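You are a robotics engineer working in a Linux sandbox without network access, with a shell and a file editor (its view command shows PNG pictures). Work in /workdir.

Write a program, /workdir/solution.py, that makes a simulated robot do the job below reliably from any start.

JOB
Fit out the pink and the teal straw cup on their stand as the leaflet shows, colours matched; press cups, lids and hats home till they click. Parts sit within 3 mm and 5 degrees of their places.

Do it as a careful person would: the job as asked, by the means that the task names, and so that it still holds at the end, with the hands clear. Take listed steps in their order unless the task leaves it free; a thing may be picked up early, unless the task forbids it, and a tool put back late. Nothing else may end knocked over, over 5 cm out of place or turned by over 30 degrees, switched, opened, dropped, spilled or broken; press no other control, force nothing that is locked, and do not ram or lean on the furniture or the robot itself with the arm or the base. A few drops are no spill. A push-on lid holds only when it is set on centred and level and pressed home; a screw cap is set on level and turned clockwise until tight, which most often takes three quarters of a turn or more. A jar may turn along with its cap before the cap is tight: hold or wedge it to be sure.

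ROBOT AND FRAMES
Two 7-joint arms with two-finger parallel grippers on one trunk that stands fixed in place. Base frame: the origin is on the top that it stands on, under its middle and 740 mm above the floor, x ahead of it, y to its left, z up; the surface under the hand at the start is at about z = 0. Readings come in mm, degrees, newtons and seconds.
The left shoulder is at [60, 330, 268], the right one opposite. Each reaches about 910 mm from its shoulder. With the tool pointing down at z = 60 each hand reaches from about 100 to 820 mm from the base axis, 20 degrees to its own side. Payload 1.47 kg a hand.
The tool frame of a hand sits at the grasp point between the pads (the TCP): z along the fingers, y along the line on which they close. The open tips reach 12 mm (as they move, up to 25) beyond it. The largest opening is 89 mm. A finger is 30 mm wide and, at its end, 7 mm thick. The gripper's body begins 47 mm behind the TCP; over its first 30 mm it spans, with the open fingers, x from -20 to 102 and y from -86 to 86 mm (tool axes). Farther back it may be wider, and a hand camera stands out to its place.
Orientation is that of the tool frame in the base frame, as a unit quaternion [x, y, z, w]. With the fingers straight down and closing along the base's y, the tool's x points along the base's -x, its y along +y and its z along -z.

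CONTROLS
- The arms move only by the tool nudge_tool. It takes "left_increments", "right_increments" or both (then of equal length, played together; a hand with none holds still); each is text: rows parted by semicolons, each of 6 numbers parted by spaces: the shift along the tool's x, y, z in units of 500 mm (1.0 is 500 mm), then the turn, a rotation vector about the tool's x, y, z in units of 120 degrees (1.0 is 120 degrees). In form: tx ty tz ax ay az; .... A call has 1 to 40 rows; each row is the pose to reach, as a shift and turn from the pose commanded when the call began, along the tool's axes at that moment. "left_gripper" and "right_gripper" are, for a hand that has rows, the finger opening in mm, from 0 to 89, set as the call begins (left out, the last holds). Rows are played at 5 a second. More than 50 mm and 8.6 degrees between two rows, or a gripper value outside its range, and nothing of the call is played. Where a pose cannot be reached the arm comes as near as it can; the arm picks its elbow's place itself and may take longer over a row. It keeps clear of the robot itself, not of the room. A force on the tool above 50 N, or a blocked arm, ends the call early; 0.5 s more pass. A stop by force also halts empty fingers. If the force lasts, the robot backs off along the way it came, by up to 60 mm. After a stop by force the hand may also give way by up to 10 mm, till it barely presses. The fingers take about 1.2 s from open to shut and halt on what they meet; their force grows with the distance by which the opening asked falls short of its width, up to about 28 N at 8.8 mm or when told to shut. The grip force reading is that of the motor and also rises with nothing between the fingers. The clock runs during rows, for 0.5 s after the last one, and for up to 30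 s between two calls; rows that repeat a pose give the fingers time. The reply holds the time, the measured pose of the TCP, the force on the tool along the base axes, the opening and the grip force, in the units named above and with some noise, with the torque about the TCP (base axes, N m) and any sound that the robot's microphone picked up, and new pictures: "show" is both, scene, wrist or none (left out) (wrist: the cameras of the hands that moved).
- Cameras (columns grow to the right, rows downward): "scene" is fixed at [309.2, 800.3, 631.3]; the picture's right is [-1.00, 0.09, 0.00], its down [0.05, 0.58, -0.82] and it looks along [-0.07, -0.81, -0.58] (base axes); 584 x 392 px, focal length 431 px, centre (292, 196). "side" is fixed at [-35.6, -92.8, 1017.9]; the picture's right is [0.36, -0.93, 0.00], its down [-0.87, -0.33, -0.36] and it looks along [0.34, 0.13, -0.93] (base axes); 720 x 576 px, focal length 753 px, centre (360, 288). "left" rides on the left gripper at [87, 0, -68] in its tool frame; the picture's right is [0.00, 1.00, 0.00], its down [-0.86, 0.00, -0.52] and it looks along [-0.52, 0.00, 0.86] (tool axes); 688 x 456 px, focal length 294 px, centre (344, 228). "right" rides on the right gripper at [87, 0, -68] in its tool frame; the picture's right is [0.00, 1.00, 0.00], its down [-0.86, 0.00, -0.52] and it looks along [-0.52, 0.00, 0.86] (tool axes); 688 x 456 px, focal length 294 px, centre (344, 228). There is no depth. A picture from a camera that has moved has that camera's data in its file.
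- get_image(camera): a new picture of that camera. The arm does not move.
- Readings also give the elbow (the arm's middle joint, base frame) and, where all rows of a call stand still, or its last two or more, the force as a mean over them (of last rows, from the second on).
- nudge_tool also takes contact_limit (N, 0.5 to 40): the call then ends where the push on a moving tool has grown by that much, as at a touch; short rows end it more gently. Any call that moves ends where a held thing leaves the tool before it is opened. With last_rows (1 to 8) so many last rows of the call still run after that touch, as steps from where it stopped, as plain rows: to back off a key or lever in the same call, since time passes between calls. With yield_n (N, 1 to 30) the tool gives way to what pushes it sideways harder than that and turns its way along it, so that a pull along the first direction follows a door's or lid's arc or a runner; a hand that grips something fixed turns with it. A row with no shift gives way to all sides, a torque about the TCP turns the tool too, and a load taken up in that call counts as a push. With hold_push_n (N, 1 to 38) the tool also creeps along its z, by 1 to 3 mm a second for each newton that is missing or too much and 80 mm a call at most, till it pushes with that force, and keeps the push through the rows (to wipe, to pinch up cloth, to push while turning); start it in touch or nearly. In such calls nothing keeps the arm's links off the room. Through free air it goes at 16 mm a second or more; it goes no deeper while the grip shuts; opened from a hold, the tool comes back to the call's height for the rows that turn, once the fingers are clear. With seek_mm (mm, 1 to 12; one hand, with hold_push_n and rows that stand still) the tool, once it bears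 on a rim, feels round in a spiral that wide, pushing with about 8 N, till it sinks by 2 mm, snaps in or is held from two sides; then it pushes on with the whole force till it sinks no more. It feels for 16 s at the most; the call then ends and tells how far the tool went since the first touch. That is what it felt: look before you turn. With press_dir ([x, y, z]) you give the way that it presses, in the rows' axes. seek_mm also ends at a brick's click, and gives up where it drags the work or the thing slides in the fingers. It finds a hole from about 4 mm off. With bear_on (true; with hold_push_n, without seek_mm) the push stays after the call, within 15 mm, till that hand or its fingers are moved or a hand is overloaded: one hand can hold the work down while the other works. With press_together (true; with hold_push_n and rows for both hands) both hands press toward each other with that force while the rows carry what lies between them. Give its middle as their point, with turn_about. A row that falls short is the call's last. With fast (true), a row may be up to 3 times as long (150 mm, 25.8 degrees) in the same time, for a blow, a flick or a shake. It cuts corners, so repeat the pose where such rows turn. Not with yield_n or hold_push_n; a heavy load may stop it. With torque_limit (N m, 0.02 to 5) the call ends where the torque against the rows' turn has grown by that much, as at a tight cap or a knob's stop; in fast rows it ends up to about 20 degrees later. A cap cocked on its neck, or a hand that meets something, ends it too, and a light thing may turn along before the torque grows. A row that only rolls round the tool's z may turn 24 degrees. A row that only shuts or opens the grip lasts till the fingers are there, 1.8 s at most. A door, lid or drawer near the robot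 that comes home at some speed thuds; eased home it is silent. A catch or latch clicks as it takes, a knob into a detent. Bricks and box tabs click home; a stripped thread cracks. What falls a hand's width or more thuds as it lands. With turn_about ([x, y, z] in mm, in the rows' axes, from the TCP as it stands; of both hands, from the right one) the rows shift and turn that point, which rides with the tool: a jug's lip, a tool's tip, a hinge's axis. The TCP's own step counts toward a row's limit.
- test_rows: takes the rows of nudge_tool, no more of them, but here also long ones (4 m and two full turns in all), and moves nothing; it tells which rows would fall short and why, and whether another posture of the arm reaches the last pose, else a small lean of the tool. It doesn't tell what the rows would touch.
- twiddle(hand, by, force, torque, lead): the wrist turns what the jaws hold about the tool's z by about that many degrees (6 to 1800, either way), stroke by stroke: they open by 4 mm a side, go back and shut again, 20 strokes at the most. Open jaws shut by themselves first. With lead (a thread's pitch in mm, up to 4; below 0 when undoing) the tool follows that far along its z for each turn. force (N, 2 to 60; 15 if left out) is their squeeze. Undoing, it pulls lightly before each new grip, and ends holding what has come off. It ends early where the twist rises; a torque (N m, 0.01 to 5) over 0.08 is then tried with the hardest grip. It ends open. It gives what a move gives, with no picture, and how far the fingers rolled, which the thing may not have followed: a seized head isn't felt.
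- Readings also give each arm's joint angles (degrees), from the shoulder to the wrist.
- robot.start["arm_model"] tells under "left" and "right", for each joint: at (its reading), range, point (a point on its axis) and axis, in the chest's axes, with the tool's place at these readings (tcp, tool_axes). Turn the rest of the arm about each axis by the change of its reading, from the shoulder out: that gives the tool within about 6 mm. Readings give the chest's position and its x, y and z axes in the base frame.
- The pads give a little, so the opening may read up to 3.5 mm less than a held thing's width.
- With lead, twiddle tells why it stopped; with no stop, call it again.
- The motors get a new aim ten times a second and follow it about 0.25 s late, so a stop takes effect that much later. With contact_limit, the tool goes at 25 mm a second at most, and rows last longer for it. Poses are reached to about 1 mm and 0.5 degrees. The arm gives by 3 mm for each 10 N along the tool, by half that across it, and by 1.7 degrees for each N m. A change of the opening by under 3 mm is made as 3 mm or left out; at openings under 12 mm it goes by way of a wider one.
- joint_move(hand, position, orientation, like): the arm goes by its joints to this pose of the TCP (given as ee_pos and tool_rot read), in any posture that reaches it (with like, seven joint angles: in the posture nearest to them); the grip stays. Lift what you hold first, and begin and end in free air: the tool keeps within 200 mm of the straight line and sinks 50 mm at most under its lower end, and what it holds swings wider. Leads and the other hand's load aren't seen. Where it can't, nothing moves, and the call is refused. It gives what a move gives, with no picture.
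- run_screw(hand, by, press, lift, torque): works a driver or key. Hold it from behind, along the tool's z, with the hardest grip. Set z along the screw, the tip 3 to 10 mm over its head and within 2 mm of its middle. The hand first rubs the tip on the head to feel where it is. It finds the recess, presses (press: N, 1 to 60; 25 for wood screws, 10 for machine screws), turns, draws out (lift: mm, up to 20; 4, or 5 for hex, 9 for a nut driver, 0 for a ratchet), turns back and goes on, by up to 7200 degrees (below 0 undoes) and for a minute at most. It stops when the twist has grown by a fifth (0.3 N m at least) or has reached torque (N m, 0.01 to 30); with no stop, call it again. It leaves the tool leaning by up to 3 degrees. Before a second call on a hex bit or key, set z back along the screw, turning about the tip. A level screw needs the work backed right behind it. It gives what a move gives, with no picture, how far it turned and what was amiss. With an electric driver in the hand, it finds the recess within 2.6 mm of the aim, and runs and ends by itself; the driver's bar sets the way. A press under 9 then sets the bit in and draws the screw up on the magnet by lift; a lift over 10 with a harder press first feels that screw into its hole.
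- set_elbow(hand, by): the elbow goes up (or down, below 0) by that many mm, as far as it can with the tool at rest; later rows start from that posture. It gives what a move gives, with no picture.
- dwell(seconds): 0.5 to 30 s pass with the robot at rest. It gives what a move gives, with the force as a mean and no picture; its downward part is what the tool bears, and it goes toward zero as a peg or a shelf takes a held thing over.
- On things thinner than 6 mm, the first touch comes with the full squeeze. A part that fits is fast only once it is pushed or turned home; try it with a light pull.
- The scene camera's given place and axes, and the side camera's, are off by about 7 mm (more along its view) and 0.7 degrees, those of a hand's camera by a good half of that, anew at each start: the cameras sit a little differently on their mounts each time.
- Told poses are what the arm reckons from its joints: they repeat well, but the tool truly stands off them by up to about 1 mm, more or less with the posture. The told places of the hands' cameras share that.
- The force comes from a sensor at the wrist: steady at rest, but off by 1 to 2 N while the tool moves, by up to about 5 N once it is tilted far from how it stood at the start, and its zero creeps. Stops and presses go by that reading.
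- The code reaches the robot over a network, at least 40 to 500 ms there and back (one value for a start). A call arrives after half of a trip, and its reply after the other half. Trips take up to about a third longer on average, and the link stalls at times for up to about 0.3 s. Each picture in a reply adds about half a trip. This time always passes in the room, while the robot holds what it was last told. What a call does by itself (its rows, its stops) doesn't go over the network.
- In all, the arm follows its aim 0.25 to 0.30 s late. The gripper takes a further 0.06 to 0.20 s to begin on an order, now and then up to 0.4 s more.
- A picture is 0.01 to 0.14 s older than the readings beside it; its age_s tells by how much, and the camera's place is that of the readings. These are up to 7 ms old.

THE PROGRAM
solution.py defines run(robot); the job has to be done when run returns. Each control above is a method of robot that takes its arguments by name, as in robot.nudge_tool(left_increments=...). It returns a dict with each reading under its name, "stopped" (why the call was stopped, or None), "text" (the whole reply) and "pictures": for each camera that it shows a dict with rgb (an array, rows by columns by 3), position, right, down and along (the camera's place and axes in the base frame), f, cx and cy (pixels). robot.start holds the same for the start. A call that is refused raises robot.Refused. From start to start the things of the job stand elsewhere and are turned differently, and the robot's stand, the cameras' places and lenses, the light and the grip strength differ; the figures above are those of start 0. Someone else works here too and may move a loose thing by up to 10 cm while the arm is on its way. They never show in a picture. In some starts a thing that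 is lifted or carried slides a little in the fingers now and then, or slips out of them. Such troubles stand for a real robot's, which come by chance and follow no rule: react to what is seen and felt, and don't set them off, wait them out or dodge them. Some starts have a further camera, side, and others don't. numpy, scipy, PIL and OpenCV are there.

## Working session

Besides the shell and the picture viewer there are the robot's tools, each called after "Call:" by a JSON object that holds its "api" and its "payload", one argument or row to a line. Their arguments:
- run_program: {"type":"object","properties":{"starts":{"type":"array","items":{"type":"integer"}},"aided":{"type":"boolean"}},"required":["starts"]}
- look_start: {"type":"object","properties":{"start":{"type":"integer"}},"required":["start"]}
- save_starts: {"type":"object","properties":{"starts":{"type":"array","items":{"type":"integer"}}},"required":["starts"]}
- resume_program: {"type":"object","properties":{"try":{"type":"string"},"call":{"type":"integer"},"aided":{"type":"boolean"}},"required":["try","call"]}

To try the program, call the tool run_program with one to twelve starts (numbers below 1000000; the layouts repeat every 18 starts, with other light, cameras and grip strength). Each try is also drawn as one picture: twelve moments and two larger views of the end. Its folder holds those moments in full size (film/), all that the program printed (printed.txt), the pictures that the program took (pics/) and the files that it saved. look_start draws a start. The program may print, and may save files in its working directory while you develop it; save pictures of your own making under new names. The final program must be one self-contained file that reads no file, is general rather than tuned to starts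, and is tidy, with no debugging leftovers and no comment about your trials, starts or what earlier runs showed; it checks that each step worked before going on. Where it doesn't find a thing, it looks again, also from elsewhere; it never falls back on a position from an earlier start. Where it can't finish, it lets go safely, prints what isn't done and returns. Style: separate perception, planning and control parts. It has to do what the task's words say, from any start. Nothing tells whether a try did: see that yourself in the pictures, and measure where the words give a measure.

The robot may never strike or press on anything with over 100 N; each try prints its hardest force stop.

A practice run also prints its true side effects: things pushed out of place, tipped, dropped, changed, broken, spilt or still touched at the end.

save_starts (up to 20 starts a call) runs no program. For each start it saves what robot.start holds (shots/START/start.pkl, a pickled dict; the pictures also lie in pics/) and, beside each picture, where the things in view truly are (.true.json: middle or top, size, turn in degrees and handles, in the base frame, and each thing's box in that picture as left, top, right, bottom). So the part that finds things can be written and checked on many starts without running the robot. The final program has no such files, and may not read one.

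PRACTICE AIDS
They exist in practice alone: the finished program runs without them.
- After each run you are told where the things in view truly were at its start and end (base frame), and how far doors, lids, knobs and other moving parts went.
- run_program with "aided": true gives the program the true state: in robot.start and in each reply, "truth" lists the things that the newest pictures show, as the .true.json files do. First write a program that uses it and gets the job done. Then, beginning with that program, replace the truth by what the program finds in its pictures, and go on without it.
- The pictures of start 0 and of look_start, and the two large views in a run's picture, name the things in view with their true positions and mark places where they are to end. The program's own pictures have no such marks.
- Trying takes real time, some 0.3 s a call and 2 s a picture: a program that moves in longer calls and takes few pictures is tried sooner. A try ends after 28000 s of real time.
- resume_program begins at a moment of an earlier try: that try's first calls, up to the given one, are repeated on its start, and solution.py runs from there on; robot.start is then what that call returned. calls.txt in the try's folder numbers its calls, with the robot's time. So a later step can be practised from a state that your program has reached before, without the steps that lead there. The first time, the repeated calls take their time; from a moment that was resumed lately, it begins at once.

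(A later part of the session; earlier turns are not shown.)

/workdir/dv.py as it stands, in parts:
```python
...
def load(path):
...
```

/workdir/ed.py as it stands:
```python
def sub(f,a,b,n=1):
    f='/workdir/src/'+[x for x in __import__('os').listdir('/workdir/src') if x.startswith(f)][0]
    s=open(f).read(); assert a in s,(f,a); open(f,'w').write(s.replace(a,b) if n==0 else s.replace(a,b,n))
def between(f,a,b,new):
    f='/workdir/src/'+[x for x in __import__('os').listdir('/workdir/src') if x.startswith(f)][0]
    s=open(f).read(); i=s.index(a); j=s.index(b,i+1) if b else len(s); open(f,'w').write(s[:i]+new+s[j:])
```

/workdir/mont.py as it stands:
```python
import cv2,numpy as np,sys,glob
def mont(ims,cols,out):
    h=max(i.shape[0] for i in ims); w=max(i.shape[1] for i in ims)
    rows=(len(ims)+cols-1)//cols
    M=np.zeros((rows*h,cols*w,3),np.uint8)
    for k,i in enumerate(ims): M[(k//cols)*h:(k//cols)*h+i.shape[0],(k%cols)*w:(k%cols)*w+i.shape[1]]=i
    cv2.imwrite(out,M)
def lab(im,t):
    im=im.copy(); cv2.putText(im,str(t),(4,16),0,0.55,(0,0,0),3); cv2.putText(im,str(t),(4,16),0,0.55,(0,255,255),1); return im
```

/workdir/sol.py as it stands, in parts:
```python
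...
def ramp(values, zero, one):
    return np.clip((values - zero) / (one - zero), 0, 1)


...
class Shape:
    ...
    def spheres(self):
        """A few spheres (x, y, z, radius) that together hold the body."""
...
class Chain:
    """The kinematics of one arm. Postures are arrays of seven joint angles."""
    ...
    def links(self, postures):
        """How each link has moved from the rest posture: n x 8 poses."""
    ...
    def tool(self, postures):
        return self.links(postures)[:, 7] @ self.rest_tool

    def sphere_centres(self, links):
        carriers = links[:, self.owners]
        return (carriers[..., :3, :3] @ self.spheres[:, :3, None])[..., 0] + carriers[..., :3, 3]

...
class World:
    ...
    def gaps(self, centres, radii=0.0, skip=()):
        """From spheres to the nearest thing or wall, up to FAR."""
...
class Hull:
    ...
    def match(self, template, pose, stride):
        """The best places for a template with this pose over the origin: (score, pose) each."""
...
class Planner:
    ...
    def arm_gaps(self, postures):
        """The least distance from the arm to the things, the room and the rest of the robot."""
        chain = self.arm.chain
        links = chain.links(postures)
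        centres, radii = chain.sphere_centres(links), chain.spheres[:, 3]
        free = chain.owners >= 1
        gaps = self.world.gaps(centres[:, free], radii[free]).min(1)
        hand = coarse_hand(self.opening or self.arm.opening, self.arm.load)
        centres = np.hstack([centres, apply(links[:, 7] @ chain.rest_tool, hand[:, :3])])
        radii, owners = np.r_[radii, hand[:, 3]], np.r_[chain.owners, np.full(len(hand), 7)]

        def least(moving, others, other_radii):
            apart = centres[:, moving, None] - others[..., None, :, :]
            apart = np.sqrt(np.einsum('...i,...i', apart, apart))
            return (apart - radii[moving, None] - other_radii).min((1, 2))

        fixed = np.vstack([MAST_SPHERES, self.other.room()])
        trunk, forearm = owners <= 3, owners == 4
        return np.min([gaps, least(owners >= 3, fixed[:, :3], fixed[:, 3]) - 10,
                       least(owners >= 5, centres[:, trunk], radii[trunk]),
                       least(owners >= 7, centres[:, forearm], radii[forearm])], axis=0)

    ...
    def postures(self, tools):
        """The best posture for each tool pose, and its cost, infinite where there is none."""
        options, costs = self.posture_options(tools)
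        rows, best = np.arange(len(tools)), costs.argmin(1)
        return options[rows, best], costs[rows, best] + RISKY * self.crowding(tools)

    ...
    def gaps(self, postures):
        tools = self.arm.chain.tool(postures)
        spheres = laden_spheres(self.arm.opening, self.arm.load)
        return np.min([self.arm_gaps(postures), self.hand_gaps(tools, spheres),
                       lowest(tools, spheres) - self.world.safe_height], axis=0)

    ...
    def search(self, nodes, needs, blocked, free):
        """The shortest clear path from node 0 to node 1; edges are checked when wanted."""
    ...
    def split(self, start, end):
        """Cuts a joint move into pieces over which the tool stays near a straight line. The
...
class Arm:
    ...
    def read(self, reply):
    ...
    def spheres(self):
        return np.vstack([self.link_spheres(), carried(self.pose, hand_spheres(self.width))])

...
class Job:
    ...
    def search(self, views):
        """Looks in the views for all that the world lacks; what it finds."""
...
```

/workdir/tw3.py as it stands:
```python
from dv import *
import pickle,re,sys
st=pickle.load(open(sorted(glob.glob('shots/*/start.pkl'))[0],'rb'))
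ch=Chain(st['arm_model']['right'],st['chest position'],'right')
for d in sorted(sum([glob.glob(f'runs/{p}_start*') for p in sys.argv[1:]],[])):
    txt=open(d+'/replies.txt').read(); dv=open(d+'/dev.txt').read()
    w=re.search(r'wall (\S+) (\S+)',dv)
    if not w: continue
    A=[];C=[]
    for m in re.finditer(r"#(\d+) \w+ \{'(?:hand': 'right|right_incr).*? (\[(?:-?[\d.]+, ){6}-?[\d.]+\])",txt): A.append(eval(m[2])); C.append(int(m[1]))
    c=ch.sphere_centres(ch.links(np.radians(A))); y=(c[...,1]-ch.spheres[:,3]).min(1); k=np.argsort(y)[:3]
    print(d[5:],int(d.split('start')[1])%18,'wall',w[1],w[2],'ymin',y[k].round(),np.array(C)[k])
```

```bash
cd /workdir; cd runs/040_start396 && sed -n '/^#622 /,/^#636 /p' replies.txt | cut -c1-260; echo ----; grep -E '^#6([12][0-9]|3[0-9]) ' dev.txt | cut -c1-220; grep wall dev.txt; cd ..; grep -E "ASTRAY|REFUSED|no way" 040*/dev.txt | cut -c1-230; cd ..; python tw3.py 040
```

```text
#622 dwell {'seconds': 0.5} 1271.0 [165.3, 55.5, 265.1] [-0.5, 0.2, -0.3] [0.0, -0.08, 0.01] 32.5 0.0 [29.7, -43.3, 30.1, 142.0, 20.5, 78.1, 18.4]  []
#623 get_image {'camera': 'left'}  
#624 nudge_tool {'left_increments': '1 rows to [2.0, 1.3, 0.0, -0.0, -0.0, 0.0]'} 1273.8 [166.8, 52.7, 265.0] [-0.5, 0.1, -0.4] [0.0, -0.09, 0.01] 32.5 0.1 [29.5, -42.7, 30.4, 141.6, 20.4, 77.8, 18.5]  ["left joints allow a turn about the tool's z of: [280.0, 
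#625 nudge_tool {'left_increments': '12 rows to [0.0, 0.0, 56.9, 0.0, 0.0, 0.0]', 'contact_limit': 4.0} 1276.9 [166.9, 52.8, 208.5] [-0.3, 0.0, -0.6] [0.01, -0.03, 0.01] 32.5 0.1 [30.3, -40.9, 33.8, 149.5, 23.0, 68.0, 18.3]  ["left joints allow a turn about th
#626 nudge_tool {'left_increments': '2 rows to [0.0, 0.0, 0.0, 0.0, 0.0, 0.0]', 'left_gripper': 9.0} 1278.7 [167.0, 52.9, 208.5] [-0.2, 0.1, -0.4] [0.0, -0.03, 0.01] 18.0 21.3 [30.3, -40.9, 33.8, 149.5, 23.0, 68.0, 18.3]  ["left joints allow a turn about the t
#627 nudge_tool {'left_increments': '2 rows to [0.0, 0.0, 0.0, 0.0, 0.0, 0.0]', 'left_gripper': 33.0} 1280.2 [167.0, 52.9, 208.4] [-0.3, 0.1, -0.5] [0.0, -0.04, 0.01] 32.8 0.0 [30.3, -40.9, 33.8, 149.5, 23.0, 68.0, 18.3]  ["left joints allow a turn about the t
#628 nudge_tool {'left_increments': '5 rows to [0.0, 0.0, -56.9, -0.0, -0.0, 0.0]'} 1282.0 [166.2, 53.4, 265.4] [-0.3, -0.1, -0.5] [0.04, -0.05, 0.01] 32.8 0.0 [29.8, -42.8, 30.1, 141.7, 20.3, 77.8, 18.7]  ["left joints allow a turn about the tool's z of: [280
#629 joint_move {'hand': 'right'} 1284.7 [255.3, -152.3, 259.5] [-0.7, 0.5, 0.3] [-0.05, -0.12, 0.01] 88.7 0.1 [-19.9, -57.1, 44.7, 140.0, 29.8, 92.8, 140.0]  []
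#630 joint_move {'hand': 'right'} 1286.7 [137.3, -59.1, 287.3] [-0.6, 0.5, -0.2] [-0.01, -0.08, -0.07] 88.7 0.0 [24.4, -89.8, 29.1, 165.4, 53.9, 75.6, 137.0] STOP stopped (right hand): the arm was blocked (forearm on something outside); the commanded pose is n
#631 joint_move {'hand': 'right'} 1288.5 [255.4, -152.0, 259.2] [-0.8, 0.4, 0.4] [-0.04, -0.13, 0.01] 88.7 0.0 [-19.6, -56.5, 44.5, 139.9, 29.5, 92.7, 140.2]  ['the right forearm leant on something, up to 15 N', 'stops so far: 1']
#632 dwell {'seconds': 0.5} 1289.8 [255.3, -152.0, 259.2] [-0.8, 0.5, 0.2] [-0.06, -0.13, 0.01] 88.7 0.0 [-19.5, -56.6, 44.5, 140.0, 29.5, 92.6, 140.2]  ['stops so far: 1']
#633 get_image {'camera': 'left'}  
#634 dwell {'seconds': 0.5} 1291.2 [255.3, -152.0, 259.2] [-0.9, 0.5, 0.3] [-0.04, -0.15, 0.01] 88.7 0.2 [-19.5, -56.6, 44.5, 140.0, 29.5, 92.6, 140.2]  ['stops so far: 1']
#635 get_image {'camera': 'right'}  
#636 joint_move {'hand': 'right'} 1295.1 [358.1, -302.1, 296.8] [-0.9, 0.8, 0.3] [-0.07, -0.14, 0.07] 88.7 0.1 [-56.0, -30.6, 59.7, 119.4, 3.0, 98.7, 129.6]  ['stops so far: 1']
----
#619 aside [Fit(support=np.float64(0.5932273855161173), count=98, covariance=array([[ 2.50020483e-01,  1.96660129e-03,  1.54967536e-02,
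#619 aside [Fit(support=np.float64(0.7019056139286104), count=77, covariance=array([[ 7.54957972e-01, -2.45842902e-01,  3.20662893e-01,
#619 lean 1.5 1.7 true [166.0, 55.0, 199.0] t2 y1.0 true [164.0, 54.0, 136.0] t0 y43.0 True
#630 ASTRAY right [16.0, -95.0, 30.0, 165.0, 60.0, 84.0, 132.0] [24.4, -89.8, 29.1, 165.4, 53.9, 75.6, 137.0]
#630 LEANT ['the right forearm leant on something, up to 20 N', 'stops so far: 1', 'stopped (right hand): the arm was blocked (forearm on something outside); the commanded pose is now the measured one']
#631 LEANT ['the right forearm leant on something, up to 15 N', 'stops so far: 1']
#631 TROUBLE Mishap('the right arm was stopped: stopped (right hand): the arm was blocked (forearm on something outside); the commanded pose is now the measured one')
#635 aside [Fit(support=np.float64(0.5800724317155522), count=105, covariance=array([[ 2.63566120e-01, -4.78815512e-03,  9.18323377e-02,
#635 aside [Fit(support=np.float64(0.7554714196648944), count=91, covariance=array([[ 3.85494380e-01, -6.09841422e-02,  4.20406962e-02,
#635 lean 0.0 -0.1 true [164.0, 53.0, 199.0] t1 y2.0 true [164.0, 54.0, 136.0] t0 y43.0 True
#636 === GRASP <hatt [225.1, 377.2, 15.4] t106.9 h-77>  cost 6.8 w19 open37 lean 62/45 grip [-8.8, -0.0, 21.7] cpu 453
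#639 ASTRAY left [-101.0, -12.0, 30.0, 150.0, 31.0, 100.0, -164.0] [-96.7, -11.9, 25.1, 150.4, 30.2, 99.5, -163.8]
#24 wall -550.0 -485.0
040_start396/dev.txt:#127 ASTRAY left [-80.0, -5.0, -15.0, 135.0, 56.0, 6.0, 24.0] [-74.8, -5.3, -20.8, 135.6, 56.4, 5.9, 23.2]
040_start396/dev.txt:#128 ASTRAY left [-118.0, -2.0, -23.0, 144.0, 93.0, -40.0, -38.0] [-107.4, -2.2, -33.7, 144.4, 93.0, -40.8, -38.2]
040_start396/dev.txt:#129 ASTRAY left [-155.0, 1.0, -32.0, 153.0, 130.0, -87.0, -99.0] [-145.8, 1.2, -40.8, 153.1, 129.7, -86.7, -99.7]
040_start396/dev.txt:#346 ASTRAY left [-160.0, -3.0, -34.0, 160.0, -49.0, 115.0, 165.0] [-153.2, -2.7, -40.9, 160.2, -48.9, 115.6, 164.7]
040_start396/dev.txt:#498 no way: no route
040_start396/dev.txt:#498 no way: no route
040_start396/dev.txt:#498 no way: no route
040_start396/dev.txt:#498 no way: no route
040_start396/dev.txt:#541 ASTRAY right [-17.0, -3.0, 30.0, 116.0, 42.0, 96.0, 113.0] [-10.2, -2.4, 23.6, 115.6, 41.2, 95.5, 112.8]
040_start396/dev.txt:#576 ASTRAY right [-15.0, 1.0, 40.0, 124.0, 18.0, 97.0, -70.0] [-10.6, 1.4, 36.0, 123.5, 17.8, 97.4, -70.0]
040_start396/dev.txt:#582 ASTRAY left [-58.0, -20.0, 60.0, 143.0, 51.0, 115.0, 124.0] [-53.9, -17.9, 56.4, 143.5, 50.4, 113.6, 125.5]
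040_start396/dev.txt:#630 ASTRAY right [16.0, -95.0, 30.0, 165.0, 60.0, 84.0, 132.0] [24.4, -89.8, 29.1, 165.4, 53.9, 75.6, 137.0]
040_start396/dev.txt:#639 ASTRAY left [-101.0, -12.0, 30.0, 150.0, 31.0, 100.0, -164.0] [-96.7, -11.9, 25.1, 150.4, 30.2, 99.5, -163.8]
040_start396/dev.txt:#653 ASTRAY left [-80.0, -17.0, 34.0, 149.0, 37.0, 99.0, -113.0] [-75.9, -16.6, 29.9, 149.2, 36.1, 98.2, -112.1]
040_start397/dev.txt:#45 ASTRAY left [20.0, -4.0, -0.0, 136.0, 35.0, 71.0, 46.0] [15.8, -4.3, 3.8, 135.4, 35.2, 70.7, 46.3]
040_start397/dev.txt:#179 ASTRAY right [-11.0, -1.0, 30.0, 134.0, 48.0, 55.0, 63.0] [-4.7, -1.2, 23.6, 133.8, 47.3, 55.3, 63.4]
040_start397/dev.txt:#233 ASTRAY left [-4.0, -2.0, -1.0, 142.0, 49.0, 98.0, 133.0] [1.1, -2.2, -5.0, 141.3, 49.2, 97.5, 133.8]
040_start397/dev.txt:#307 ASTRAY left [151.0, -58.0, -16.0, 140.0, -59.0, 121.0, -131.0] [146.0, -56.7, -13.7, 140.4, -57.5, 116.8, -132.9]
040_start397/dev.txt:#308 ASTRAY left [150.0, -63.0, -24.0, 160.0, -62.0, 110.0, -119.0] [145.0, -60.7, -21.7, 160.5, -60.6, 105.5, -120.5]
040_start397/dev.txt:#309 ASTRAY left [150.0, -62.0, -30.0, 166.0, -66.0, 104.0, -113.0] [144.7, -59.5, -26.9, 166.7, -64.2, 100.2, -115.1]
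040_start397/dev.txt:#346 ASTRAY right [-26.0, 1.0, 30.0, 122.0, 43.0, 85.0, 111.0] [-21.1, 1.5, 25.4, 121.4, 42.5, 84.7, 111.1]
040_start397/dev.txt:#420 ASTRAY right [-14.0, -8.0, 30.0, 128.0, 46.0, 67.0, 69.0] [-8.7, -7.9, 25.2, 128.3, 44.7, 66.1, 69.4]
040_start397/dev.txt:#491 ASTRAY left [5.0, -3.0, 32.0, 108.0, 16.0, 91.0, 40.0] [10.8, -2.3, 27.2, 107.6, 15.7, 91.1, 40.8]
040_start397/dev.txt:#516 ASTRAY left [-42.0, -7.0, 30.0, 113.0, -10.0, 102.0, 153.0] [-34.0, -7.1, 22.9, 112.7, -10.9, 101.6, 153.6]
040_start399/dev.txt:#79 ASTRAY left [25.0, 5.0, 32.0, 119.0, 8.0, 86.0, 19.0] [30.0, 4.4, 27.3, 118.6, 8.0, 85.7, 18.5]
040_start399/dev.txt:#146 ASTRAY left [-37.0, 3.0, 45.0, 111.0, 2.0, 90.0, 101.0] [-24.6, 2.9, 32.3, 110.8, 2.4, 90.4, 100.7]
040_start399/dev.txt:#166 ASTRAY right [58.0, -20.0, -30.0, 123.0, -25.0, 103.0, 153.0] [53.5, -19.7, -26.1, 123.5, -23.8, 101.9, 151.6]
040_start399/dev.txt:#182 ASTRAY left [-60.0, -5.0, 68.0, 121.0, 14.0, 83.0, 29.0] [-56.1, -3.9, 63.6, 121.1, 13.5, 83.1, 30.0]
040_start399/dev.txt:#197 ASTRAY left [-101.0, -18.0, 66.0, 126.0, 29.0, 109.0, -8.0] [-96.2, -15.4, 62.6, 126.2, 27.6, 107.3, -6.2]
040_start399/dev.txt:#198 ASTRAY left [-81.0, -19.0, 63.0, 129.0, 36.0, 103.0, -40.0] [-76.3, -16.4, 59.0, 129.3, 34.2, 101.8, -38.5]
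040_start399/dev.txt:#199 ASTRAY left [-61.0, -20.0, 59.0, 132.0, 42.0, 98.0, -72.0] [-56.9, -18.0, 55.7, 132.5, 41.1, 96.5, -70.8]
040_start399/dev.txt:#261 ASTRAY left [-55.0, -57.0, 60.0, 151.0, 81.0, 94.0, 58.0] [-52.6, -53.2, 59.1, 150.3, 78.7, 89.9, 58.5]
040_start399/dev.txt:#483 ASTRAY right [12.0, 3.0, 30.0, 112.0, 10.0, 76.0, 46.0] [7.8, 3.6, 34.6, 111.3, 9.5, 76.0, 46.1]
040_start399/dev.txt:#616 ASTRAY left [-54.0, -26.0, 49.0, 133.0, 42.0, 97.0, -33.0] [-49.5, -24.0, 46.1, 133.7, 40.7, 95.1, -31.2]
040_start399/dev.txt:#617 ASTRAY left [-59.0, -23.0, 55.0, 124.0, 53.0, 121.0, -4.0] [-54.7, -21.0, 52.0, 124.5, 51.8, 119.1, -2.3]
040_start399/dev.txt:#623 ASTRAY right [-11.0, -5.0, 30.0, 120.0, 37.0, 99.0, 104.0] [-5.3, -5.0, 24.3, 120.4, 37.0, 98.9, 104.1]
040_start399/dev.txt:#668 ASTRAY left [-74.0, -4.0, 64.0, 126.0, 30.0, 108.0, -3.0] [-67.5, -2.8, 57.5, 125.5, 29.4, 107.1, -2.7]
040_start399/dev.txt:#676 ASTRAY left [-76.0, -5.0, 65.0, 125.0, 30.0, 108.0, -4.0] [-66.5, -3.4, 55.9, 125.6, 29.9, 107.3, -2.9]
040_start400/dev.txt:#79 ASTRAY left [14.0, 0.0, 31.0, 123.0, 7.0, 86.0, 13.0] [9.9, 0.3, 35.6, 122.8, 7.5, 85.9, 12.5]
040_start400/dev.txt:#126 ASTRAY left [-35.0, -2.0, 45.0, 114.0, 8.0, 88.0, 101.0] [-22.9, -1.4, 33.8, 114.5, 7.2, 88.1, 101.1]
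040_start400/dev.txt:#180 ASTRAY left [3.0, 7.0, 32.0, 117.0, 20.0, 96.0, 30.0] [7.5, 6.7, 26.6, 116.6, 20.7, 95.9, 29.1]
040_start400/dev.txt:#523 ASTRAY right [-23.0, -8.0, -2.0, 137.0, 18.0, 95.0, 19.0] [-28.0, -8.1, 2.3, 137.6, 18.5, 94.7, 18.8]
040_start400/dev.txt:#544 ASTRAY left [-31.0, 5.0, 44.0, 111.0, 6.0, 91.0, 132.0] [-23.9, 4.2, 37.3, 111.4, 6.5, 91.6, 131.1]
040_start401/dev.txt:#68 ASTRAY left [-7.0, -7.0, -14.0, 123.0, 9.0, 92.0, 24.0] [-11.9, -6.9, -9.5, 123.0, 9.4, 92.2, 23.6]
040_start401/dev.txt:#89 ASTRAY right [-17.0, -5.0, 29.0, 137.0, 47.0, 60.0, 58.0] [-12.1, -4.4, 24.2, 136.6, 46.3, 59.7, 58.2]
040_start401/dev.txt:#136 ASTRAY right [30.0, -4.0, 31.0, 135.0, -71.0, 81.0, 22.0] [25.5, -4.5, 35.6, 135.3, -71.1, 81.0, 21.9]
040_start401/dev.txt:#137 ASTRAY right [35.0, 5.0, 33.0, 132.0, -87.0, 84.0, 62.0] [29.1, 5.4, 39.2, 132.4, -87.0, 83.9, 62.2]
040_start401/dev.txt:#162 ASTRAY right [15.0, 5.0, 33.0, 123.0, -63.0, 94.0, 145.0] [18.8, 4.6, 29.0, 122.5, -62.9, 93.6, 145.0]
040_start401/dev.txt:#223 ASTRAY left [12.0, -5.0, 30.0, 129.0, 3.0, 55.0, 56.0] [5.2, -4.9, 37.1, 128.6, 3.8, 55.3, 54.8]
040_start401/dev.txt:#294 ASTRAY left [13.0, -7.0, 29.0, 126.0, 3.0, 60.0, -51.0] [18.1, -6.4, 24.4, 125.5, 2.3, 60.6, -50.6]
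040_start401/dev.txt:#392 ASTRAY left [-76.0, -14.0, 60.0, 113.0, -5.0, 100.0, 146.0] [-71.5, -12.2, 56.4, 112.7, -6.2, 100.6, 147.1]
040_start401/dev.txt:#415 ASTRAY left [-69.0, -0.0, 60.0, 118.0, 28.0, 88.0, 44.0] [-62.3, -0.5, 53.8, 118.0, 28.2, 87.6, 43.7]
040_start401/dev.txt:#451 ASTRAY right [-13.0, -12.0, 30.0, 132.0, 48.0, 67.0, 68.0] [-9.3, -11.9, 26.3, 131.8, 46.8, 66.8, 68.9]
040_start401/dev.txt:#618 ASTRAY right [-6.0, 1.0, 30.0, 102.0, 34.0, 99.0, 16.0] [2.4, 1.1, 21.1, 102.0, 33.9, 98.8, 16.3]
040_start401/dev.txt:#651 ASTRAY left [-54.0, 2.0, 38.0, 119.0, 26.0, 89.0, -10.0] [-47.1, 2.3, 30.8, 119.1, 26.3, 89.0, -10.7]
040_start401/dev.txt:#652 ASTRAY left [-55.0, 3.0, 48.0, 116.0, 37.0, 96.0, -48.0] [-42.2, 2.6, 34.2, 115.8, 37.3, 96.4, -48.5]
040_start402/dev.txt:#1 ASTRAY left [15.0, -2.0, -30.0, 111.0, 14.0, 100.0, -150.0] [0.4, -1.7, -15.6, 111.4, 14.2, 100.3, -150.9]
040_start402/dev.txt:#41 ASTRAY right [21.0, -11.0, -30.0, 115.0, 6.0, 103.0, -157.0] [16.9, -9.9, -26.2, 114.9, 6.9, 103.2, -158.2]
040_start402/dev.txt:#45 ASTRAY left [27.0, 5.0, -30.0, 106.0, 23.0, 99.0, -139.0] [34.1, 5.0, -37.1, 105.9, 23.1, 99.4, -139.8]
040_start402/dev.txt:#74 ASTRAY left [39.0, 6.0, -31.0, 124.0, 48.0, 80.0, 107.0] [33.0, 5.5, -25.0, 124.2, 47.8, 79.0, 107.6]
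040_start402/dev.txt:#94 ASTRAY left [50.0, -23.0, 1.0, 147.0, -9.0, 69.0, 136.0] [45.6, -22.8, 4.7, 147.3, -7.1, 68.8, 134.5]
040_start402/dev.txt:#206 ASTRAY left [29.0, -2.0, -1.0, 140.0, 76.0, 83.0, 42.0] [23.7, -1.9, 4.3, 140.0, 76.1, 83.1, 41.9]
040_start402/dev.txt:#211 ASTRAY right [-18.0, 5.0, 30.0, 123.0, 29.0, 91.0, 95.0] [-11.4, 5.0, 23.6, 123.3, 29.2, 91.2, 94.1]
040_start402/dev.txt:#232 ASTRAY left [29.0, -8.0, 15.0, 131.0, 38.0, 76.0, 48.0] [32.8, -8.1, 10.8, 130.8, 37.9, 76.1, 47.9]
040_start402/dev.txt:#233 ASTRAY left [32.0, -5.0, 30.0, 129.0, 3.0, 55.0, 45.0] [38.9, -4.5, 22.7, 128.9, 2.4, 55.6, 45.2]
040_start402/dev.txt:#538 ASTRAY right [-12.0, -4.0, 30.0, 113.0, 28.0, 97.0, 44.0] [-8.0, -3.2, 25.6, 112.7, 27.9, 96.6, 44.0]
040_start405/dev.txt:#14 ASTRAY right [-7.0, 1.0, 0.0, 108.0, 12.0, 103.0, -157.0] [-2.6, 1.3, -4.2, 108.0, 11.7, 102.5, -157.4]
040_start405/dev.txt:#125 ASTRAY left [-43.0, 7.0, 62.0, 128.0, 34.0, 62.0, 59.0] [-38.8, 6.5, 57.0, 127.4, 35.0, 62.5, 57.9]
040_start405/dev.txt:#147 ASTRAY left [-12.0, 1.0, 60.0, 124.0, -1.0, 56.0, 64.0] [-18.8, 0.6, 67.1, 123.9, -0.8, 55.7, 63.9]
040_start405/dev.txt:#338 ASTRAY left [-41.0, -7.0, 30.0, 113.0, -10.0, 102.0, 153.0] [-35.1, -6.9, 24.0, 112.5, -11.0, 101.8, 153.4]
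040_start405/dev.txt:#502 ASTRAY right [16.0, 1.0, 30.0, 113.0, 2.0, 74.0, 14.0] [12.3, -6.6, 30.2, 118.2, 3.6, 76.8, 9.8]
040_start405/dev.txt:#511 ASTRAY left [22.0, 5.0, 0.0, 108.0, 34.0, 85.0, 59.0] [14.3, 5.2, 8.3, 107.6, 33.2, 84.3, 58.8]
040_start405/dev.txt:#527 ASTRAY right [-7.0, 1.0, 0.0, 108.0, 12.0, 103.0, -157.0] [0.6, 1.5, -7.5, 107.8, 11.8, 102.6, -157.4]
040_start405/dev.txt:#540 ASTRAY left [-6.0, -6.0, -30.0, 112.0, 10.0, 102.0, -155.0] [-12.4, -6.1, -23.8, 111.8, 10.3, 102.3, -155.7]
040_start405/dev.txt:#635 ASTRAY right [-14.0, -3.0, 30.0, 127.0, 47.0, 92.0, -104.0] [-6.2, -2.7, 22.8, 127.3, 46.5, 91.4, -103.9]
040_start405/dev.txt:#636 ASTRAY right [-19.0, 2.0, 31.0, 122.0, 65.0, 96.0, -127.0] [-8.0, 2.0, 19.7, 122.5, 66.0, 96.6, -127.4]
040_start405/dev.txt:#641 ASTRAY left [-10.0, -6.0, 30.0, 120.0, 40.0, 77.0, 66.0] [-5.9, -6.1, 25.8, 120.7, 40.2, 76.4, 65.9]
040_start405/dev.txt:#675 ASTRAY right [-19.0, -6.0, 30.0, 117.0, 38.0, 84.0, 61.0] [-13.6, -6.0, 25.0, 117.3, 37.3, 83.6, 61.6]
040_start405/dev.txt:#702 ASTRAY right [-16.0, 5.0, 45.0, 109.0, 4.0, 86.0, 114.0] [-6.6, 4.3, 35.2, 108.6, 4.3, 85.9, 113.4]
040_start406/dev.txt:#4 ASTRAY right [38.0, 5.0, 0.0, 102.0, 17.0, 95.0, -144.0] [28.2, 5.5, 10.5, 102.4, 16.5, 95.0, -143.2]
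040_start406/dev.txt:#106 ASTRAY right [-28.0, -29.0, 23.0, 150.0, 24.0, 90.0, -135.0] [-23.3, -28.4, 18.9, 150.2, 22.2, 88.7, -133.6]
040_start406/dev.txt:#130 ASTRAY right [-3.0, 3.0, 28.0, 122.0, 51.0, 73.0, 12.0] [-6.8, 3.2, 32.0, 121.9, 51.5, 72.7, 12.5]
040_start406/dev.txt:#136 ASTRAY left [-30.0, 6.0, 30.0, 124.0, 30.0, 73.0, 46.0] [-25.4, 6.0, 25.0, 123.7, 30.1, 73.6, 45.4]
040_start406/dev.txt:#566 ASTRAY right [-10.0, 1.0, 32.0, 116.0, 30.0, 87.0, 11.0] [-1.0, 1.3, 23.0, 115.8, 30.0, 87.6, 11.0]
040_start406/dev.txt:#646 ASTRAY left [-5.0, -11.0, 0.0, 117.0, -17.0, 99.0, 147.0] [-9.1, -10.7, 4.0, 117.4, -16.7, 98.9, 145.8]
040_start407/dev.txt:#82 ASTRAY left [45.0, 7.0, -0.0, 114.0, 1.0, 81.0, 3.0] [40.6, 6.4, 4.8, 114.3, 0.9, 81.0, 3.7]
040_start407/dev.txt:#87 ASTRAY right [38.0, -6.0, -30.0, 137.0, 43.0, 75.0, 109.0] [33.7, -5.9, -26.1, 136.5, 43.8, 75.8, 107.8]
040_start407/dev.txt:#163 ASTRAY left [69.0, -7.0, 4.0, 159.0, 143.0, -68.0, -44.0] [63.0, -7.7, 9.1, 159.2, 143.5, -67.1, -45.0]
040_start407/dev.txt:#178 ASTRAY left [72.0, -19.0, 10.0, 150.0, 69.0, -14.0, -35.0] [76.6, -18.9, 6.0, 149.5, 70.9, -15.4, -36.7]
040_start407/dev.txt:#318 ASTRAY left [82.0, -47.0, -4.0, 137.0, -34.0, 121.0, 15.0] [77.7, -47.3, -1.1, 137.6, -33.0, 119.1, 12.5]
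040_start407/dev.txt:#319 ASTRAY left [166.0, -77.0, -24.0, 165.0, -65.0, 119.0, -123.0] [160.3, -74.5, -21.4, 165.1, -63.4, 113.7, -125.6]
040_start407/dev.txt:#320 ASTRAY left [164.0, -78.0, -30.0, 172.0, -69.0, 115.0, -119.0] [158.4, -75.4, -27.4, 172.2, -67.9, 109.2, -121.2]
040_start407/dev.txt:#375 ASTRAY left [-5.0, -11.0, 0.0, 117.0, -17.0, 99.0, 147.0] [-8.7, -10.9, 3.8, 117.6, -16.7, 98.9, 145.8]
040_start407/dev.txt:#504 ASTRAY left [15.0, -0.0, 30.0, 114.0, 1.0, 81.0, 4.0] [21.3, -0.5, 23.9, 114.2, 1.5, 81.3, 3.4]
040_start407/dev.txt:#508 ASTRAY right [-70.0, 0.0, 64.0, 158.0, 87.0, 101.0, -158.0] [-56.1, -0.2, 49.4, 158.5, 87.4, 101.0, -158.1]
040_start407/dev.txt:#527 ASTRAY left [-42.0, -7.0, 30.0, 113.0, -10.0, 102.0, 153.0] [-34.9, -7.0, 23.8, 112.7, -10.9, 101.6, 153.7]
040_start407/dev.txt:#576 ASTRAY right [-10.0, -6.0, 30.0, 122.0, 22.0, 103.0, 94.0] [-5.4, -5.5, 25.8, 122.0, 21.7, 103.0, 94.9]
040_start407/dev.txt:#579 ASTRAY left [-29.0, -18.0, 28.0, 142.0, 11.0, 56.0, -152.0] [-23.7, -17.3, 23.5, 142.2, 9.4, 55.2, -150.2]
040_start411/dev.txt:#83 ASTRAY left [15.0, 2.0, 32.0, 121.0, 8.0, 86.0, 17.0] [21.8, 2.1, 24.8, 121.0, 8.6, 85.6, 16.8]
040_start411/dev.txt:#108 ASTRAY right [62.0, 2.0, -30.0, 124.0, -14.0, 81.0, 156.0] [48.8, 1.7, -17.0, 124.3, -13.7, 80.9, 155.7]
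040_start411/dev.txt:#112 ASTRAY right [55.0, 7.0, -30.0, 106.0, 37.0, 79.0, -105.0] [50.5, 6.6, -25.4, 106.3, 37.1, 78.8, -104.8]
040_start411/dev.txt:#528 ASTRAY right [-1.0, -3.0, 30.0, 107.0, -1.0, 89.0, 123.0] [8.4, -3.1, 21.3, 106.4, -1.7, 88.6, 123.1]
040_start411/dev.txt:#586 ASTRAY right [-1.0, -6.0, 39.0, 158.0, 156.0, 81.0, 14.0] [4.9, -5.4, 32.5, 157.4, 155.9, 80.8, 13.4]
040_start411/dev.txt:#591 ASTRAY left [-40.0, -10.0, 30.0, 145.0, 71.0, 89.0, 143.0] [-34.7, -9.3, 24.4, 145.1, 70.0, 88.2, 142.9]
040_start411/dev.txt:#635 ASTRAY left [-78.0, -5.0, 0.0, 144.0, 26.0, 97.0, -160.0] [-67.0, -4.9, -10.9, 144.0, 25.8, 97.0, -160.0]
040_start411/dev.txt:#652 ASTRAY left [-37.0, -13.0, 58.0, 130.0, 44.0, 92.0, 37.0] [-31.7, -12.5, 53.1, 130.8, 43.2, 90.8, 37.7]
040_start396 0 wall -550.0 -485.0 ymin [-543. -494. -482.] [630 389 388]
040_start397 1 wall -552.0 -537.0129696115619 ymin [-507. -501. -494.] [40 10 27]
040_start399 3 wall -598.0 -544.9261442062821 ymin [-535. -532. -521.] [116 124 137]
040_start400 4 wall -602.0 -562.5260415688981 ymin [-566. -559. -558.] [523 527 220]
040_start401 5 wall -502.0 -485.0 ymin [-471. -470. -467.] [480  12 467]
040_start402 6 wall -600.0 -586.9304385321814 ymin [-554. -534. -517.] [38 35 13]
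040_start405 9 wall -552.0 -515.8925621445908 ymin [-503. -492. -489.] [41 28 27]
040_start406 10 wall -502.0 -485.0 ymin [-469. -466. -461.] [ 10 457 208]
040_start407 11 wall -600.0 -540.2850068943849 ymin [-558. -546. -534.] [ 42  29 120]
040_start411 15 wall -500.0 -485.0 ymin [-474. -473. -469.] [ 42 505  12]
```

```bash
cd /workdir && cat > tast.py <<'EOF'
from dv import *
import re,sys
st=pickle.load(open('shots/5/start.pkl','rb'))
CH={s:Chain(st['arm_model'][s],st['chest position'],s) for s in ('left','right')}
rows=[]
for d in sorted(sum([glob.glob(f'runs/{p}_start*') for p in sys.argv[1:]],[])):
    rep=open(d+'/replies.txt').read().split('\n')
    for m in re.finditer(r'#(\d+) ASTRAY (\w+) (\[.*?\]) (\[.*?\])',open(d+'/dev.txt').read()):
        ch=CH[m[2]]; a,g=np.radians(eval(m[3])),np.radians(eval(m[4]))
        prev=None
        for l in rep:
            k=re.match(r"#(\d+) \w+ \{'(?:hand': '%s|%s_incr).*? (\[(?:-?[\d.]+, ){6}-?[\d.]+\])"%(m[2],m[2]),l)
            if k and int(k[1])<int(m[1]): prev=np.array(eval(k[2]))
        c=ch.sphere_centres(ch.links(np.array([a,g]))); dv=np.linalg.norm(c[0]-c[1],axis=1)
        sg=1 if m[2]=='right' else -1
        y=(sg*c[...,1]-ch.spheres[:,3]).min(1)
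        rows.append((dv.max(),d[-3:],m[1],m[2][0],y.round().tolist(),m[3],(np.degrees(g-a)).round().tolist(),None if prev is None else prev.round().tolist()))
rows.sort(key=lambda r:-r[0])
for r in rows[:22]: print(round(r[0]),*r[1:])
print(np.percentile([r[0] for r in rows],[50,75,90]))
EOF
python tast.py 040 | sed 's/\.0//g'
```

```text
53 396 630 r [-505, -543] [16, -95, 30, 165, 60, 84, 132] [8, 5, -1, 0, -6, -8, 5] [-20, -57, 45, 140, 30, 93, 140]
43 405 502 r [-398, -412] [16, 1, 30, 113, 2, 74, 14] [-4, -8, 0, 5, 2, 3, -4] [13, -24, 23, 130, 8, 82, 1]
33 407 319 l [-453, -457] [166, -77, -24, 165, -65, 119, -123] [-6, 3, 3, 0, 2, -5, -3] [78, -47, -1, 138, -33, 119, 12]
33 407 320 l [-455, -461] [164, -78, -30, 172, -69, 115, -119] [-6, 3, 3, 0, 1, -6, -2] [160, -74, -21, 165, -63, 114, -126]
28 397 309 l [-479, -496] [150, -62, -30, 166, -66, 104, -113] [-5, 2, 3, 1, 2, -4, -2] [145, -61, -22, 160, -61, 106, -120]
26 397 308 l [-484, -500] [150, -63, -24, 160, -62, 110, -119] [-5, 2, 2, 0, 1, -4, -2] [146, -57, -14, 140, -58, 117, -133]
23 397 307 l [-478, -494] [151, -58, -16, 140, -59, 121, -131] [-5, 1, 2, 0, 2, -4, -2] [56, -44, 10, 136, -32, 115, 12]
22 399 261 l [-382, -382] [-55, -57, 60, 151, 81, 94, 58] [2, 4, -1, -1, -2, -4, 0] [-79, -44, 60, 125, 7, 90, 104]
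18 402 1 l [-542, -541] [15, -2, -30, 111, 14, 100, -150] [-15, 0, 14, 0, 0, 0, -1] None
17 407 508 r [-466, -466] [-70, 0, 64, 158, 87, 101, -158] [14, -0, -15, 1, 0, 0, -0] [-57, -20, 60, 115, 1, 102, 147]
17 407 318 l [-575, -577] [82, -47, -4, 137, -34, 121, 15] [-4, -0, 3, 1, 1, -2, -2] [-3, -11, -1, 118, -17, 99, 147]
16 411 108 r [-412, -415] [62, 2, -30, 124, -14, 81, 156] [-13, -0, 13, 0, 0, -0, -0] [20, -13, -0, 131, 20, 90, 132]
16 401 652 l [-481, -485] [-55, 3, 48, 116, 37, 96, -48] [13, -0, -14, -0, 0, 0, -0] [-47, 2, 31, 119, 26, 89, -11]
15 399 198 l [-487, -491] [-81, -19, 63, 129, 36, 103, -40] [5, 3, -4, 0, -2, -1, 1] [-96, -15, 63, 126, 28, 107, -6]
15 399 146 l [-462, -459] [-37, 3, 45, 111, 2, 90, 101] [12, -0, -13, -0, 0, 0, -0] [-35, -12, 28, 118, -14, 98, 142]
15 400 126 l [-445, -447] [-35, -2, 45, 114, 8, 88, 101] [12, 1, -11, 0, -1, 0, 0] [-36, -12, 29, 118, -13, 98, 142]
14 399 197 l [-587, -584] [-101, -18, 66, 126, 29, 109, -8] [5, 3, -3, 0, -1, -2, 2] [-104, -10, 73, 131, 26, 98, -5]
14 399 616 l [-403, -402] [-54, -26, 49, 133, 42, 97, -33] [4, 2, -3, 1, -1, -2, 2] [-49, -28, 44, 142, 31, 72, -62]
13 405 636 r [-452, -450] [-19, 2, 31, 122, 65, 96, -127] [11, 0, -11, 1, 1, 1, -0] [-6, -3, 23, 127, 46, 91, -104]
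13 411 635 l [-742, -742] [-78, -5, 0, 144, 26, 97, -160] [11, 0, -11, 0, -0, 0, 0] [-35, -10, 13, 126, 16, 91, -70]
13 396 128 l [-580, -578] [-118, -2, -23, 144, 93, -40, -38] [11, -0, -11, 0, 0, -1, -0] [-75, -5, -21, 136, 56, 6, 23]
13 396 582 l [-388, -389] [-58, -20, 60, 143, 51, 115, 124] [4, 2, -4, 0, -1, -1, 2] [-73, -13, 58, 113, -6, 100, 147]
[ 8.18930253 11.86706419 16.75817532]
```

```bash
cd /workdir && cat > tw5.py <<'EOF'
from dv import *
import pickle,re,sys
st=pickle.load(open(sorted(glob.glob('shots/*/start.pkl'))[0],'rb'))
ch=Chain(st['arm_model']['right'],st['chest position'],'right')
R=[]
for d in sorted(sum([glob.glob(f'runs/{p}_start*') for p in sys.argv[1:]],[])):
    txt=open(d+'/replies.txt').read(); dv=open(d+'/dev.txt').read()
    w=re.search(r'wall (\S+) (\S+)',dv)
    if not w: continue
    for m in re.finditer(r"#(\d+) joint_move \{'hand': 'right.*? (\[(?:-?[\d.]+, ){6}-?[\d.]+\])",txt):
        q=np.array(eval(m[2])); c=ch.sphere_centres(ch.links(np.radians(q)))[0]; y=(c[:,1]-ch.spheres[:,3]).min()
        R.append((d[-3:],int(m[1]),round(y-float(w[1])-10),q,ch.tool(np.radians(q))[0][:3,3].round()))
print(len(R),'j2<-45',sum(r[3][1]<-45 for r in R),'j2<-60',sum(r[3][1]<-60 for r in R),'j4>160',sum(r[3][3]>160 for r in R))
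for r in R:
    if r[3][1]<-55 or r[3][3]>158 : print(r[0],r[1],'clear',r[2],r[3].round().astype(int).tolist(),r[4])
EOF
python tw5.py 034 037 040
```

```text
1704 j2<-45 52 j2<-60 16 j4>160 30
363 83 clear 124 [4, -30, 0, 158, 43, 82, 107] [ 249. -161.  197.]
363 626 clear 91 [-10, -15, -30, 173, 54, 106, -159] [ 223. -185.  241.]
363 648 clear 72 [1, -36, -26, 161, 25, 102, -148] [ 177. -243.  226.]
364 104 clear 137 [-5, -37, 2, 159, 1, 58, 116] [ 332. -347.  168.]
364 180 clear 127 [1, -21, -1, 161, 63, 87, 140] [ 261. -115.  214.]
370 505 clear 60 [-17, -15, 25, 160, 73, 102, -82] [211. -64. 234.]
370 507 clear 61 [-18, -16, 25, 167, 87, 102, -120] [231. -54. 241.]
372 107 clear 75 [21, -44, -1, 162, -24, 66, -119] [ 310. -321.  181.]
372 127 clear 153 [4, -53, 30, 168, -12, 56, 60] [ 316. -299.  183.]
372 265 clear 43 [66, -40, 4, 164, -41, 69, -156] [ 270. -168.  191.]
372 492 clear 196 [-44, -55, 39, 158, 31, 88, -3] [ 254. -300.  175.]
374 115 clear 140 [9, -36, -24, 161, 31, 76, 115] [ 273. -231.  196.]
374 611 clear 173 [5, -25, 1, 160, 58, 95, 142] [204. -99. 237.]
375 206 clear 61 [2, -48, 30, 160, 59, 74, 141] [227. -74. 203.]
375 221 clear 58 [2, -50, 30, 162, 58, 73, 138] [225. -80. 198.]
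375 476 clear 85 [-9, -41, 29, 159, 70, 79, 120] [264. -68. 219.]
375 625 clear 108 [-32, -66, 29, 149, 62, 103, 78] [ 269. -111.  311.]
376 306 clear 145 [-2, -61, 44, 153, 38, 84, 144] [ 207. -119.  208.]
376 308 clear 137 [3, -78, 52, 165, 60, 75, 143] [209. -87. 175.]
379 473 clear 160 [-12, -56, 39, 159, 29, 79, -28] [ 246. -216.  174.]
379 552 clear 108 [-3, -33, 20, 163, 67, 65, -123] [ 293. -104.  177.]
379 603 clear 160 [-20, -64, 29, 154, 62, 93, 82] [262. -96. 290.]
380 106 clear 95 [-6, -41, -22, 158, 0, 66, 159] [ 295. -407.  178.]
380 473 clear 205 [-27, -46, 20, 160, 17, 80, 5] [ 252. -326.  175.]
383 127 clear -6 [15, -48, 8, 162, -5, 58, -137] [ 322. -257.  202.]
383 129 clear -6 [14, -48, 9, 162, -5, 58, -134] [ 323. -258.  203.]
383 510 clear 17 [14, -44, 22, 159, 15, 72, -9] [ 237. -188.  174.]
385 84 clear 127 [-9, -35, 26, 159, 51, 76, 48] [ 252. -130.  168.]
385 105 clear 143 [-18, -49, 24, 163, 20, 65, 35] [ 299. -300.  169.]
385 113 clear 147 [-17, -50, 25, 164, 20, 65, 36] [ 297. -294.  168.]
385 216 clear 88 [-9, -19, 0, 158, 46, 100, 131] [ 208. -168.  213.]
385 384 clear 131 [-25, -23, 26, 159, 59, 102, 132] [ 207. -117.  214.]
385 459 clear 158 [-14, -71, 29, 163, 62, 99, 71] [196. -99. 240.]
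385 476 clear 72 [12, -44, 21, 159, 14, 79, -9] [ 216. -213.  175.]
385 645 clear 158 [-28, -80, 30, 143, 62, 123, 161] [155. -63. 324.]
386 86 clear 183 [-2, -32, 0, 158, 40, 85, 104] [ 245. -183.  197.]
386 207 clear 105 [141, -72, -14, 163, -38, 90, -88] [  50. -113.  250.]
386 208 clear 44 [128, -88, -28, 175, -52, 89, -100] [ 120. -114.  190.]
386 225 clear 90 [137, -71, -11, 163, -36, 88, -90] [  50. -114.  250.]
386 455 clear 260 [-21, -56, 29, 157, 57, 93, 62] [ 251. -124.  240.]
386 471 clear 185 [-34, -45, 19, 159, 16, 87, 3] [ 224. -339.  176.]
386 530 clear 183 [0, -70, 0, 158, 37, 92, 91] [ 219. -179.  311.]
386 551 clear 109 [17, -52, -18, 162, -22, 81, 62] [ 245. -381.  180.]
388 188 clear 63 [-11, -22, 24, 160, 79, 86, 141] [262. -51. 214.]
388 500 clear 106 [-20, -64, 29, 150, 63, 95, 86] [258. -81. 310.]
389 106 clear 63 [20, -39, -24, 158, -17, 59, 86] [ 334. -348.  168.]
389 596 clear 123 [-56, 1, 50, 158, 87, 100, -158] [ 340. -104.  240.]
391 273 clear 84 [24, -36, 0, 165, 47, 55, 70] [ 264. -112.  169.]
391 596 clear 46 [18, -89, 1, 165, 31, 83, 125] [ 187. -160.  311.]
393 203 clear 60 [-1, -36, 23, 161, 69, 71, 118] [265. -69. 196.]
393 515 clear 110 [-33, -67, 29, 149, 62, 104, 77] [ 268. -112.  310.]
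395 435 clear 87 [7, -42, 21, 158, 14, 71, -16] [ 262. -218.  174.]
396 629 clear 158 [-20, -57, 45, 140, 30, 93, 140] [ 255. -152.  259.]
396 630 clear -3 [24, -90, 29, 165, 54, 76, 137] [137. -59. 288.]
396 631 clear 158 [-20, -56, 44, 140, 30, 93, 140] [ 255. -152.  259.]
397 105 clear 66 [7, -36, 0, 159, 0, 57, 52] [ 334. -296.  168.]
397 519 clear 110 [-4, -32, 19, 163, 69, 67, -125] [ 291. -105.  176.]
399 84 clear 120 [4, -30, 0, 158, 43, 82, 107] [ 249. -160.  196.]
400 107 clear 62 [20, -40, -23, 159, -17, 60, 86] [ 331. -347.  167.]
400 185 clear 129 [0, -22, -1, 161, 63, 87, 140] [ 260. -116.  214.]
401 467 clear 25 [13, -44, 23, 159, 16, 72, -9] [ 237. -189.  173.]
401 559 clear 54 [4, -55, 30, 156, 56, 53, 122] [317. -67. 290.]
402 135 clear 135 [-4, -37, 0, 159, 0, 57, 71] [ 333. -347.  168.]
402 308 clear 208 [-24, -40, 29, 158, 54, 80, 51] [ 289. -165.  186.]
405 487 clear 85 [8, -43, 21, 159, 14, 72, -11] [ 253. -211.  174.]
406 190 clear 31 [21, -35, 28, 164, 72, 42, 83] [258. -32. 169.]
406 502 clear 110 [-21, -65, 29, 150, 63, 95, 86] [259. -82. 310.]
407 107 clear 61 [20, -39, -23, 159, -17, 59, 86] [ 335. -348.  168.]
407 508 clear 124 [-56, 0, 49, 158, 87, 101, -158] [ 338. -104.  241.]
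411 206 clear 58 [-1, -36, 23, 161, 69, 70, 119] [264. -69. 196.]
411 550 clear 108 [-33, -66, 29, 149, 62, 104, 78] [ 268. -111.  311.]
```

```bash
cd /workdir && grep -n -A3 "^def ramp" src/*.py; python - <<'EOF'
from ed import *
sub('50','''        """The least distance from the arm to the things, the room and the rest of the robot."""
''','''        """The least distance from the arm to the things, the room and the rest of the robot.
        An elbow that is thrown far back needs leeway: the robot may set it well aside."""
''')
sub('50','''        gaps = self.world.gaps(centres[:, free], radii[free]).min(1)
''','''        gaps = self.world.gaps(centres[:, free], radii[free]).min(1)
        leeway = 55 * ramp(np.degrees(-postures[:, 1]), 50, 80)
        wall_gaps = (centres[..., 1] - radii).min(1) - self.world.right_wall - leeway
''')
sub('50','return np.min([gaps, least(','return np.min([gaps, wall_gaps, least(')
EOF
grep -n "arm_gaps" src/*.py; cd runs/040_start401; grep -E 'TROUBLE|LEANT|DROP|strays|END|EXC|in place|shove|hooks|FAILED|lean -?[0-9]|turned over|result <charm|lineup <charm|felt|pushed' dev.txt | cut -c1-220 | tail -32
```

```text
src/10_geometry.py:98:def ramp(values, zero, one):
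src/10_geometry.py-99-    return np.clip((values - zero) / (one - zero), 0, 1)
src/10_geometry.py-100-
src/10_geometry.py-101-
src/50_planning.py:64:    def arm_gaps(self, postures):
src/50_planning.py:95:            gaps = self.arm_gaps(found)
src/50_planning.py:131:        if chain.joint_room(passed).min() < np.radians(3) or self.arm_gaps(passed).min() < 6:
src/50_planning.py:211:        return np.min([self.arm_gaps(postures), self.hand_gaps(tools, spheres),
#353 === GRASP <lidt [243.3, 268.8, 17.0] t0.0 h-0>  cost 4.6 w56.8 open75 lean 30/30 grip [14.0, -0.0, 27.8] cpu 328
#382 felt 1.8
#385 pushed 0.9 True
#392 === GRASP <strawp [402.9, -302.4, 92.4] t0.2 h0>  cost 2.2 w8 open26 lean 0/0 grip [0.0, 0.0, 157.9] cpu 339
#422 felt 0.0
#429 === GRASP <strawt [418.3, 472.2, 92.2] t0.1 h0>  cost 1.8 w8 open26 lean 0/0 grip [0.0, 0.0, 157.9] cpu 348
#458 felt 0.3
#465 === GRASP <charm [230.1, -193.6, 20.5] t0.0 h31>  cost 6.0 w37.9 open56 lean 8/8 grip [0.5, -0.0, 22.5] cpu 362
#490 lineup <charm [382.0, 168.4, 218.6] t0.5 h-32> true [382.0, 168.0, 218.0] t0 y-152.0 [0.62/389] [0.69/743] [0.61/483] [0.62/97] <strawp [381.5, 169.6, 113.3] t0.2 h73> true [381.0, 169.0, 113.0] t0 y-22.0
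#493 felt 3.8
#496 pushed 3.7 False
#502 result <charm [381.0, 168.5, 149.7] t0.2 h-32> true [381.0, 168.0, 149.0] t0 y-152.0 off [-0.9, 0.3, 0.08, 0.03, -0.19, -0.29] [0.59/432]
#504 === GRASP <charm [239.6, 379.2, 21.0] t0.0 h31>  cost 7.2 w37.9 open56 lean 15/15 grip [1.0, -0.0, 22.4] cpu 377
#529 lineup <charm [376.7, 33.2, 218.2] t0.1 h28> true [377.0, 34.0, 217.0] t0 y-92.0 [0.72/395] [0.63/603] [0.59/478] [0.67/102] <strawt [376.8, 32.6, 112.5] t0.6 h-62> true [376.0, 33.0, 113.0] t0 y-152.0
#532 felt 6.0
#535 pushed 6.2 False
#541 result <charm [375.3, 33.5, 149.7] t0.1 h23> true [375.0, 34.0, 149.0] t0 y-97.0 off [-0.39, 0.18, 0.45, -0.1, -0.11, -4.59] [0.68/441]
#541 TROUBLE Mishap('the charm does not sit right')
#542 === GRASP <charm [375.3, 33.5, 149.7] t0.1 h23>  cost 4.2 w37.9 open56 lean 0/0 grip [0.0, -0.0, 27.0] cpu 389
#563 lineup <charm [376.0, 32.8, 217.3] t1.0 h28> true [376.0, 34.0, 217.0] t0 y-92.0 [0.48/398] [0.66/696] [0.61/470] [0.58/86] <strawt [377.5, 32.9, 112.6] t1.0 h-62> true [376.0, 33.0, 113.0] t0 y-152.0
#566 felt 1.1
#572 result <charm [376.8, 32.5, 150.0] t0.2 h28> true [377.0, 34.0, 149.0] t0 y-92.0 off [0.26, 0.16, 0.6, -0.04, -0.2, 0.1] [0.64/422]
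#574 === GRASP <hatp [206.0, -239.1, 15.4] t107.7 h173>  cost 7.9 w19 open37 lean 33/75 grip [8.0, -0.0, 20.3] cpu 420
#604 felt 1.5
#607 pushed 1.1 True
#617 lean -1.5 2.5 true [379.0, 172.0, 199.0] t2 y-40.0 true [381.0, 169.0, 136.0] t0 y-142.0 True
#634 lean -0.3 0.4 true [381.0, 170.0, 199.0] t0 y-38.0 true [381.0, 169.0, 136.0] t0 y-142.0 True
#635 === GRASP <hatt [412.4, 430.5, 15.6] t106.4 h-121>  cost 6.7 w19 open37 lean 31/75 grip [8.0, -0.0, 21.8] cpu 441
#664 felt 1.0
#667 pushed 0.4 True
#677 lean -0.4 -1.3 true [376.0, 32.0, 199.0] t2 y80.0 true [376.0, 34.0, 136.0] t0 y-55.0 True
#680 END cpu 452
```

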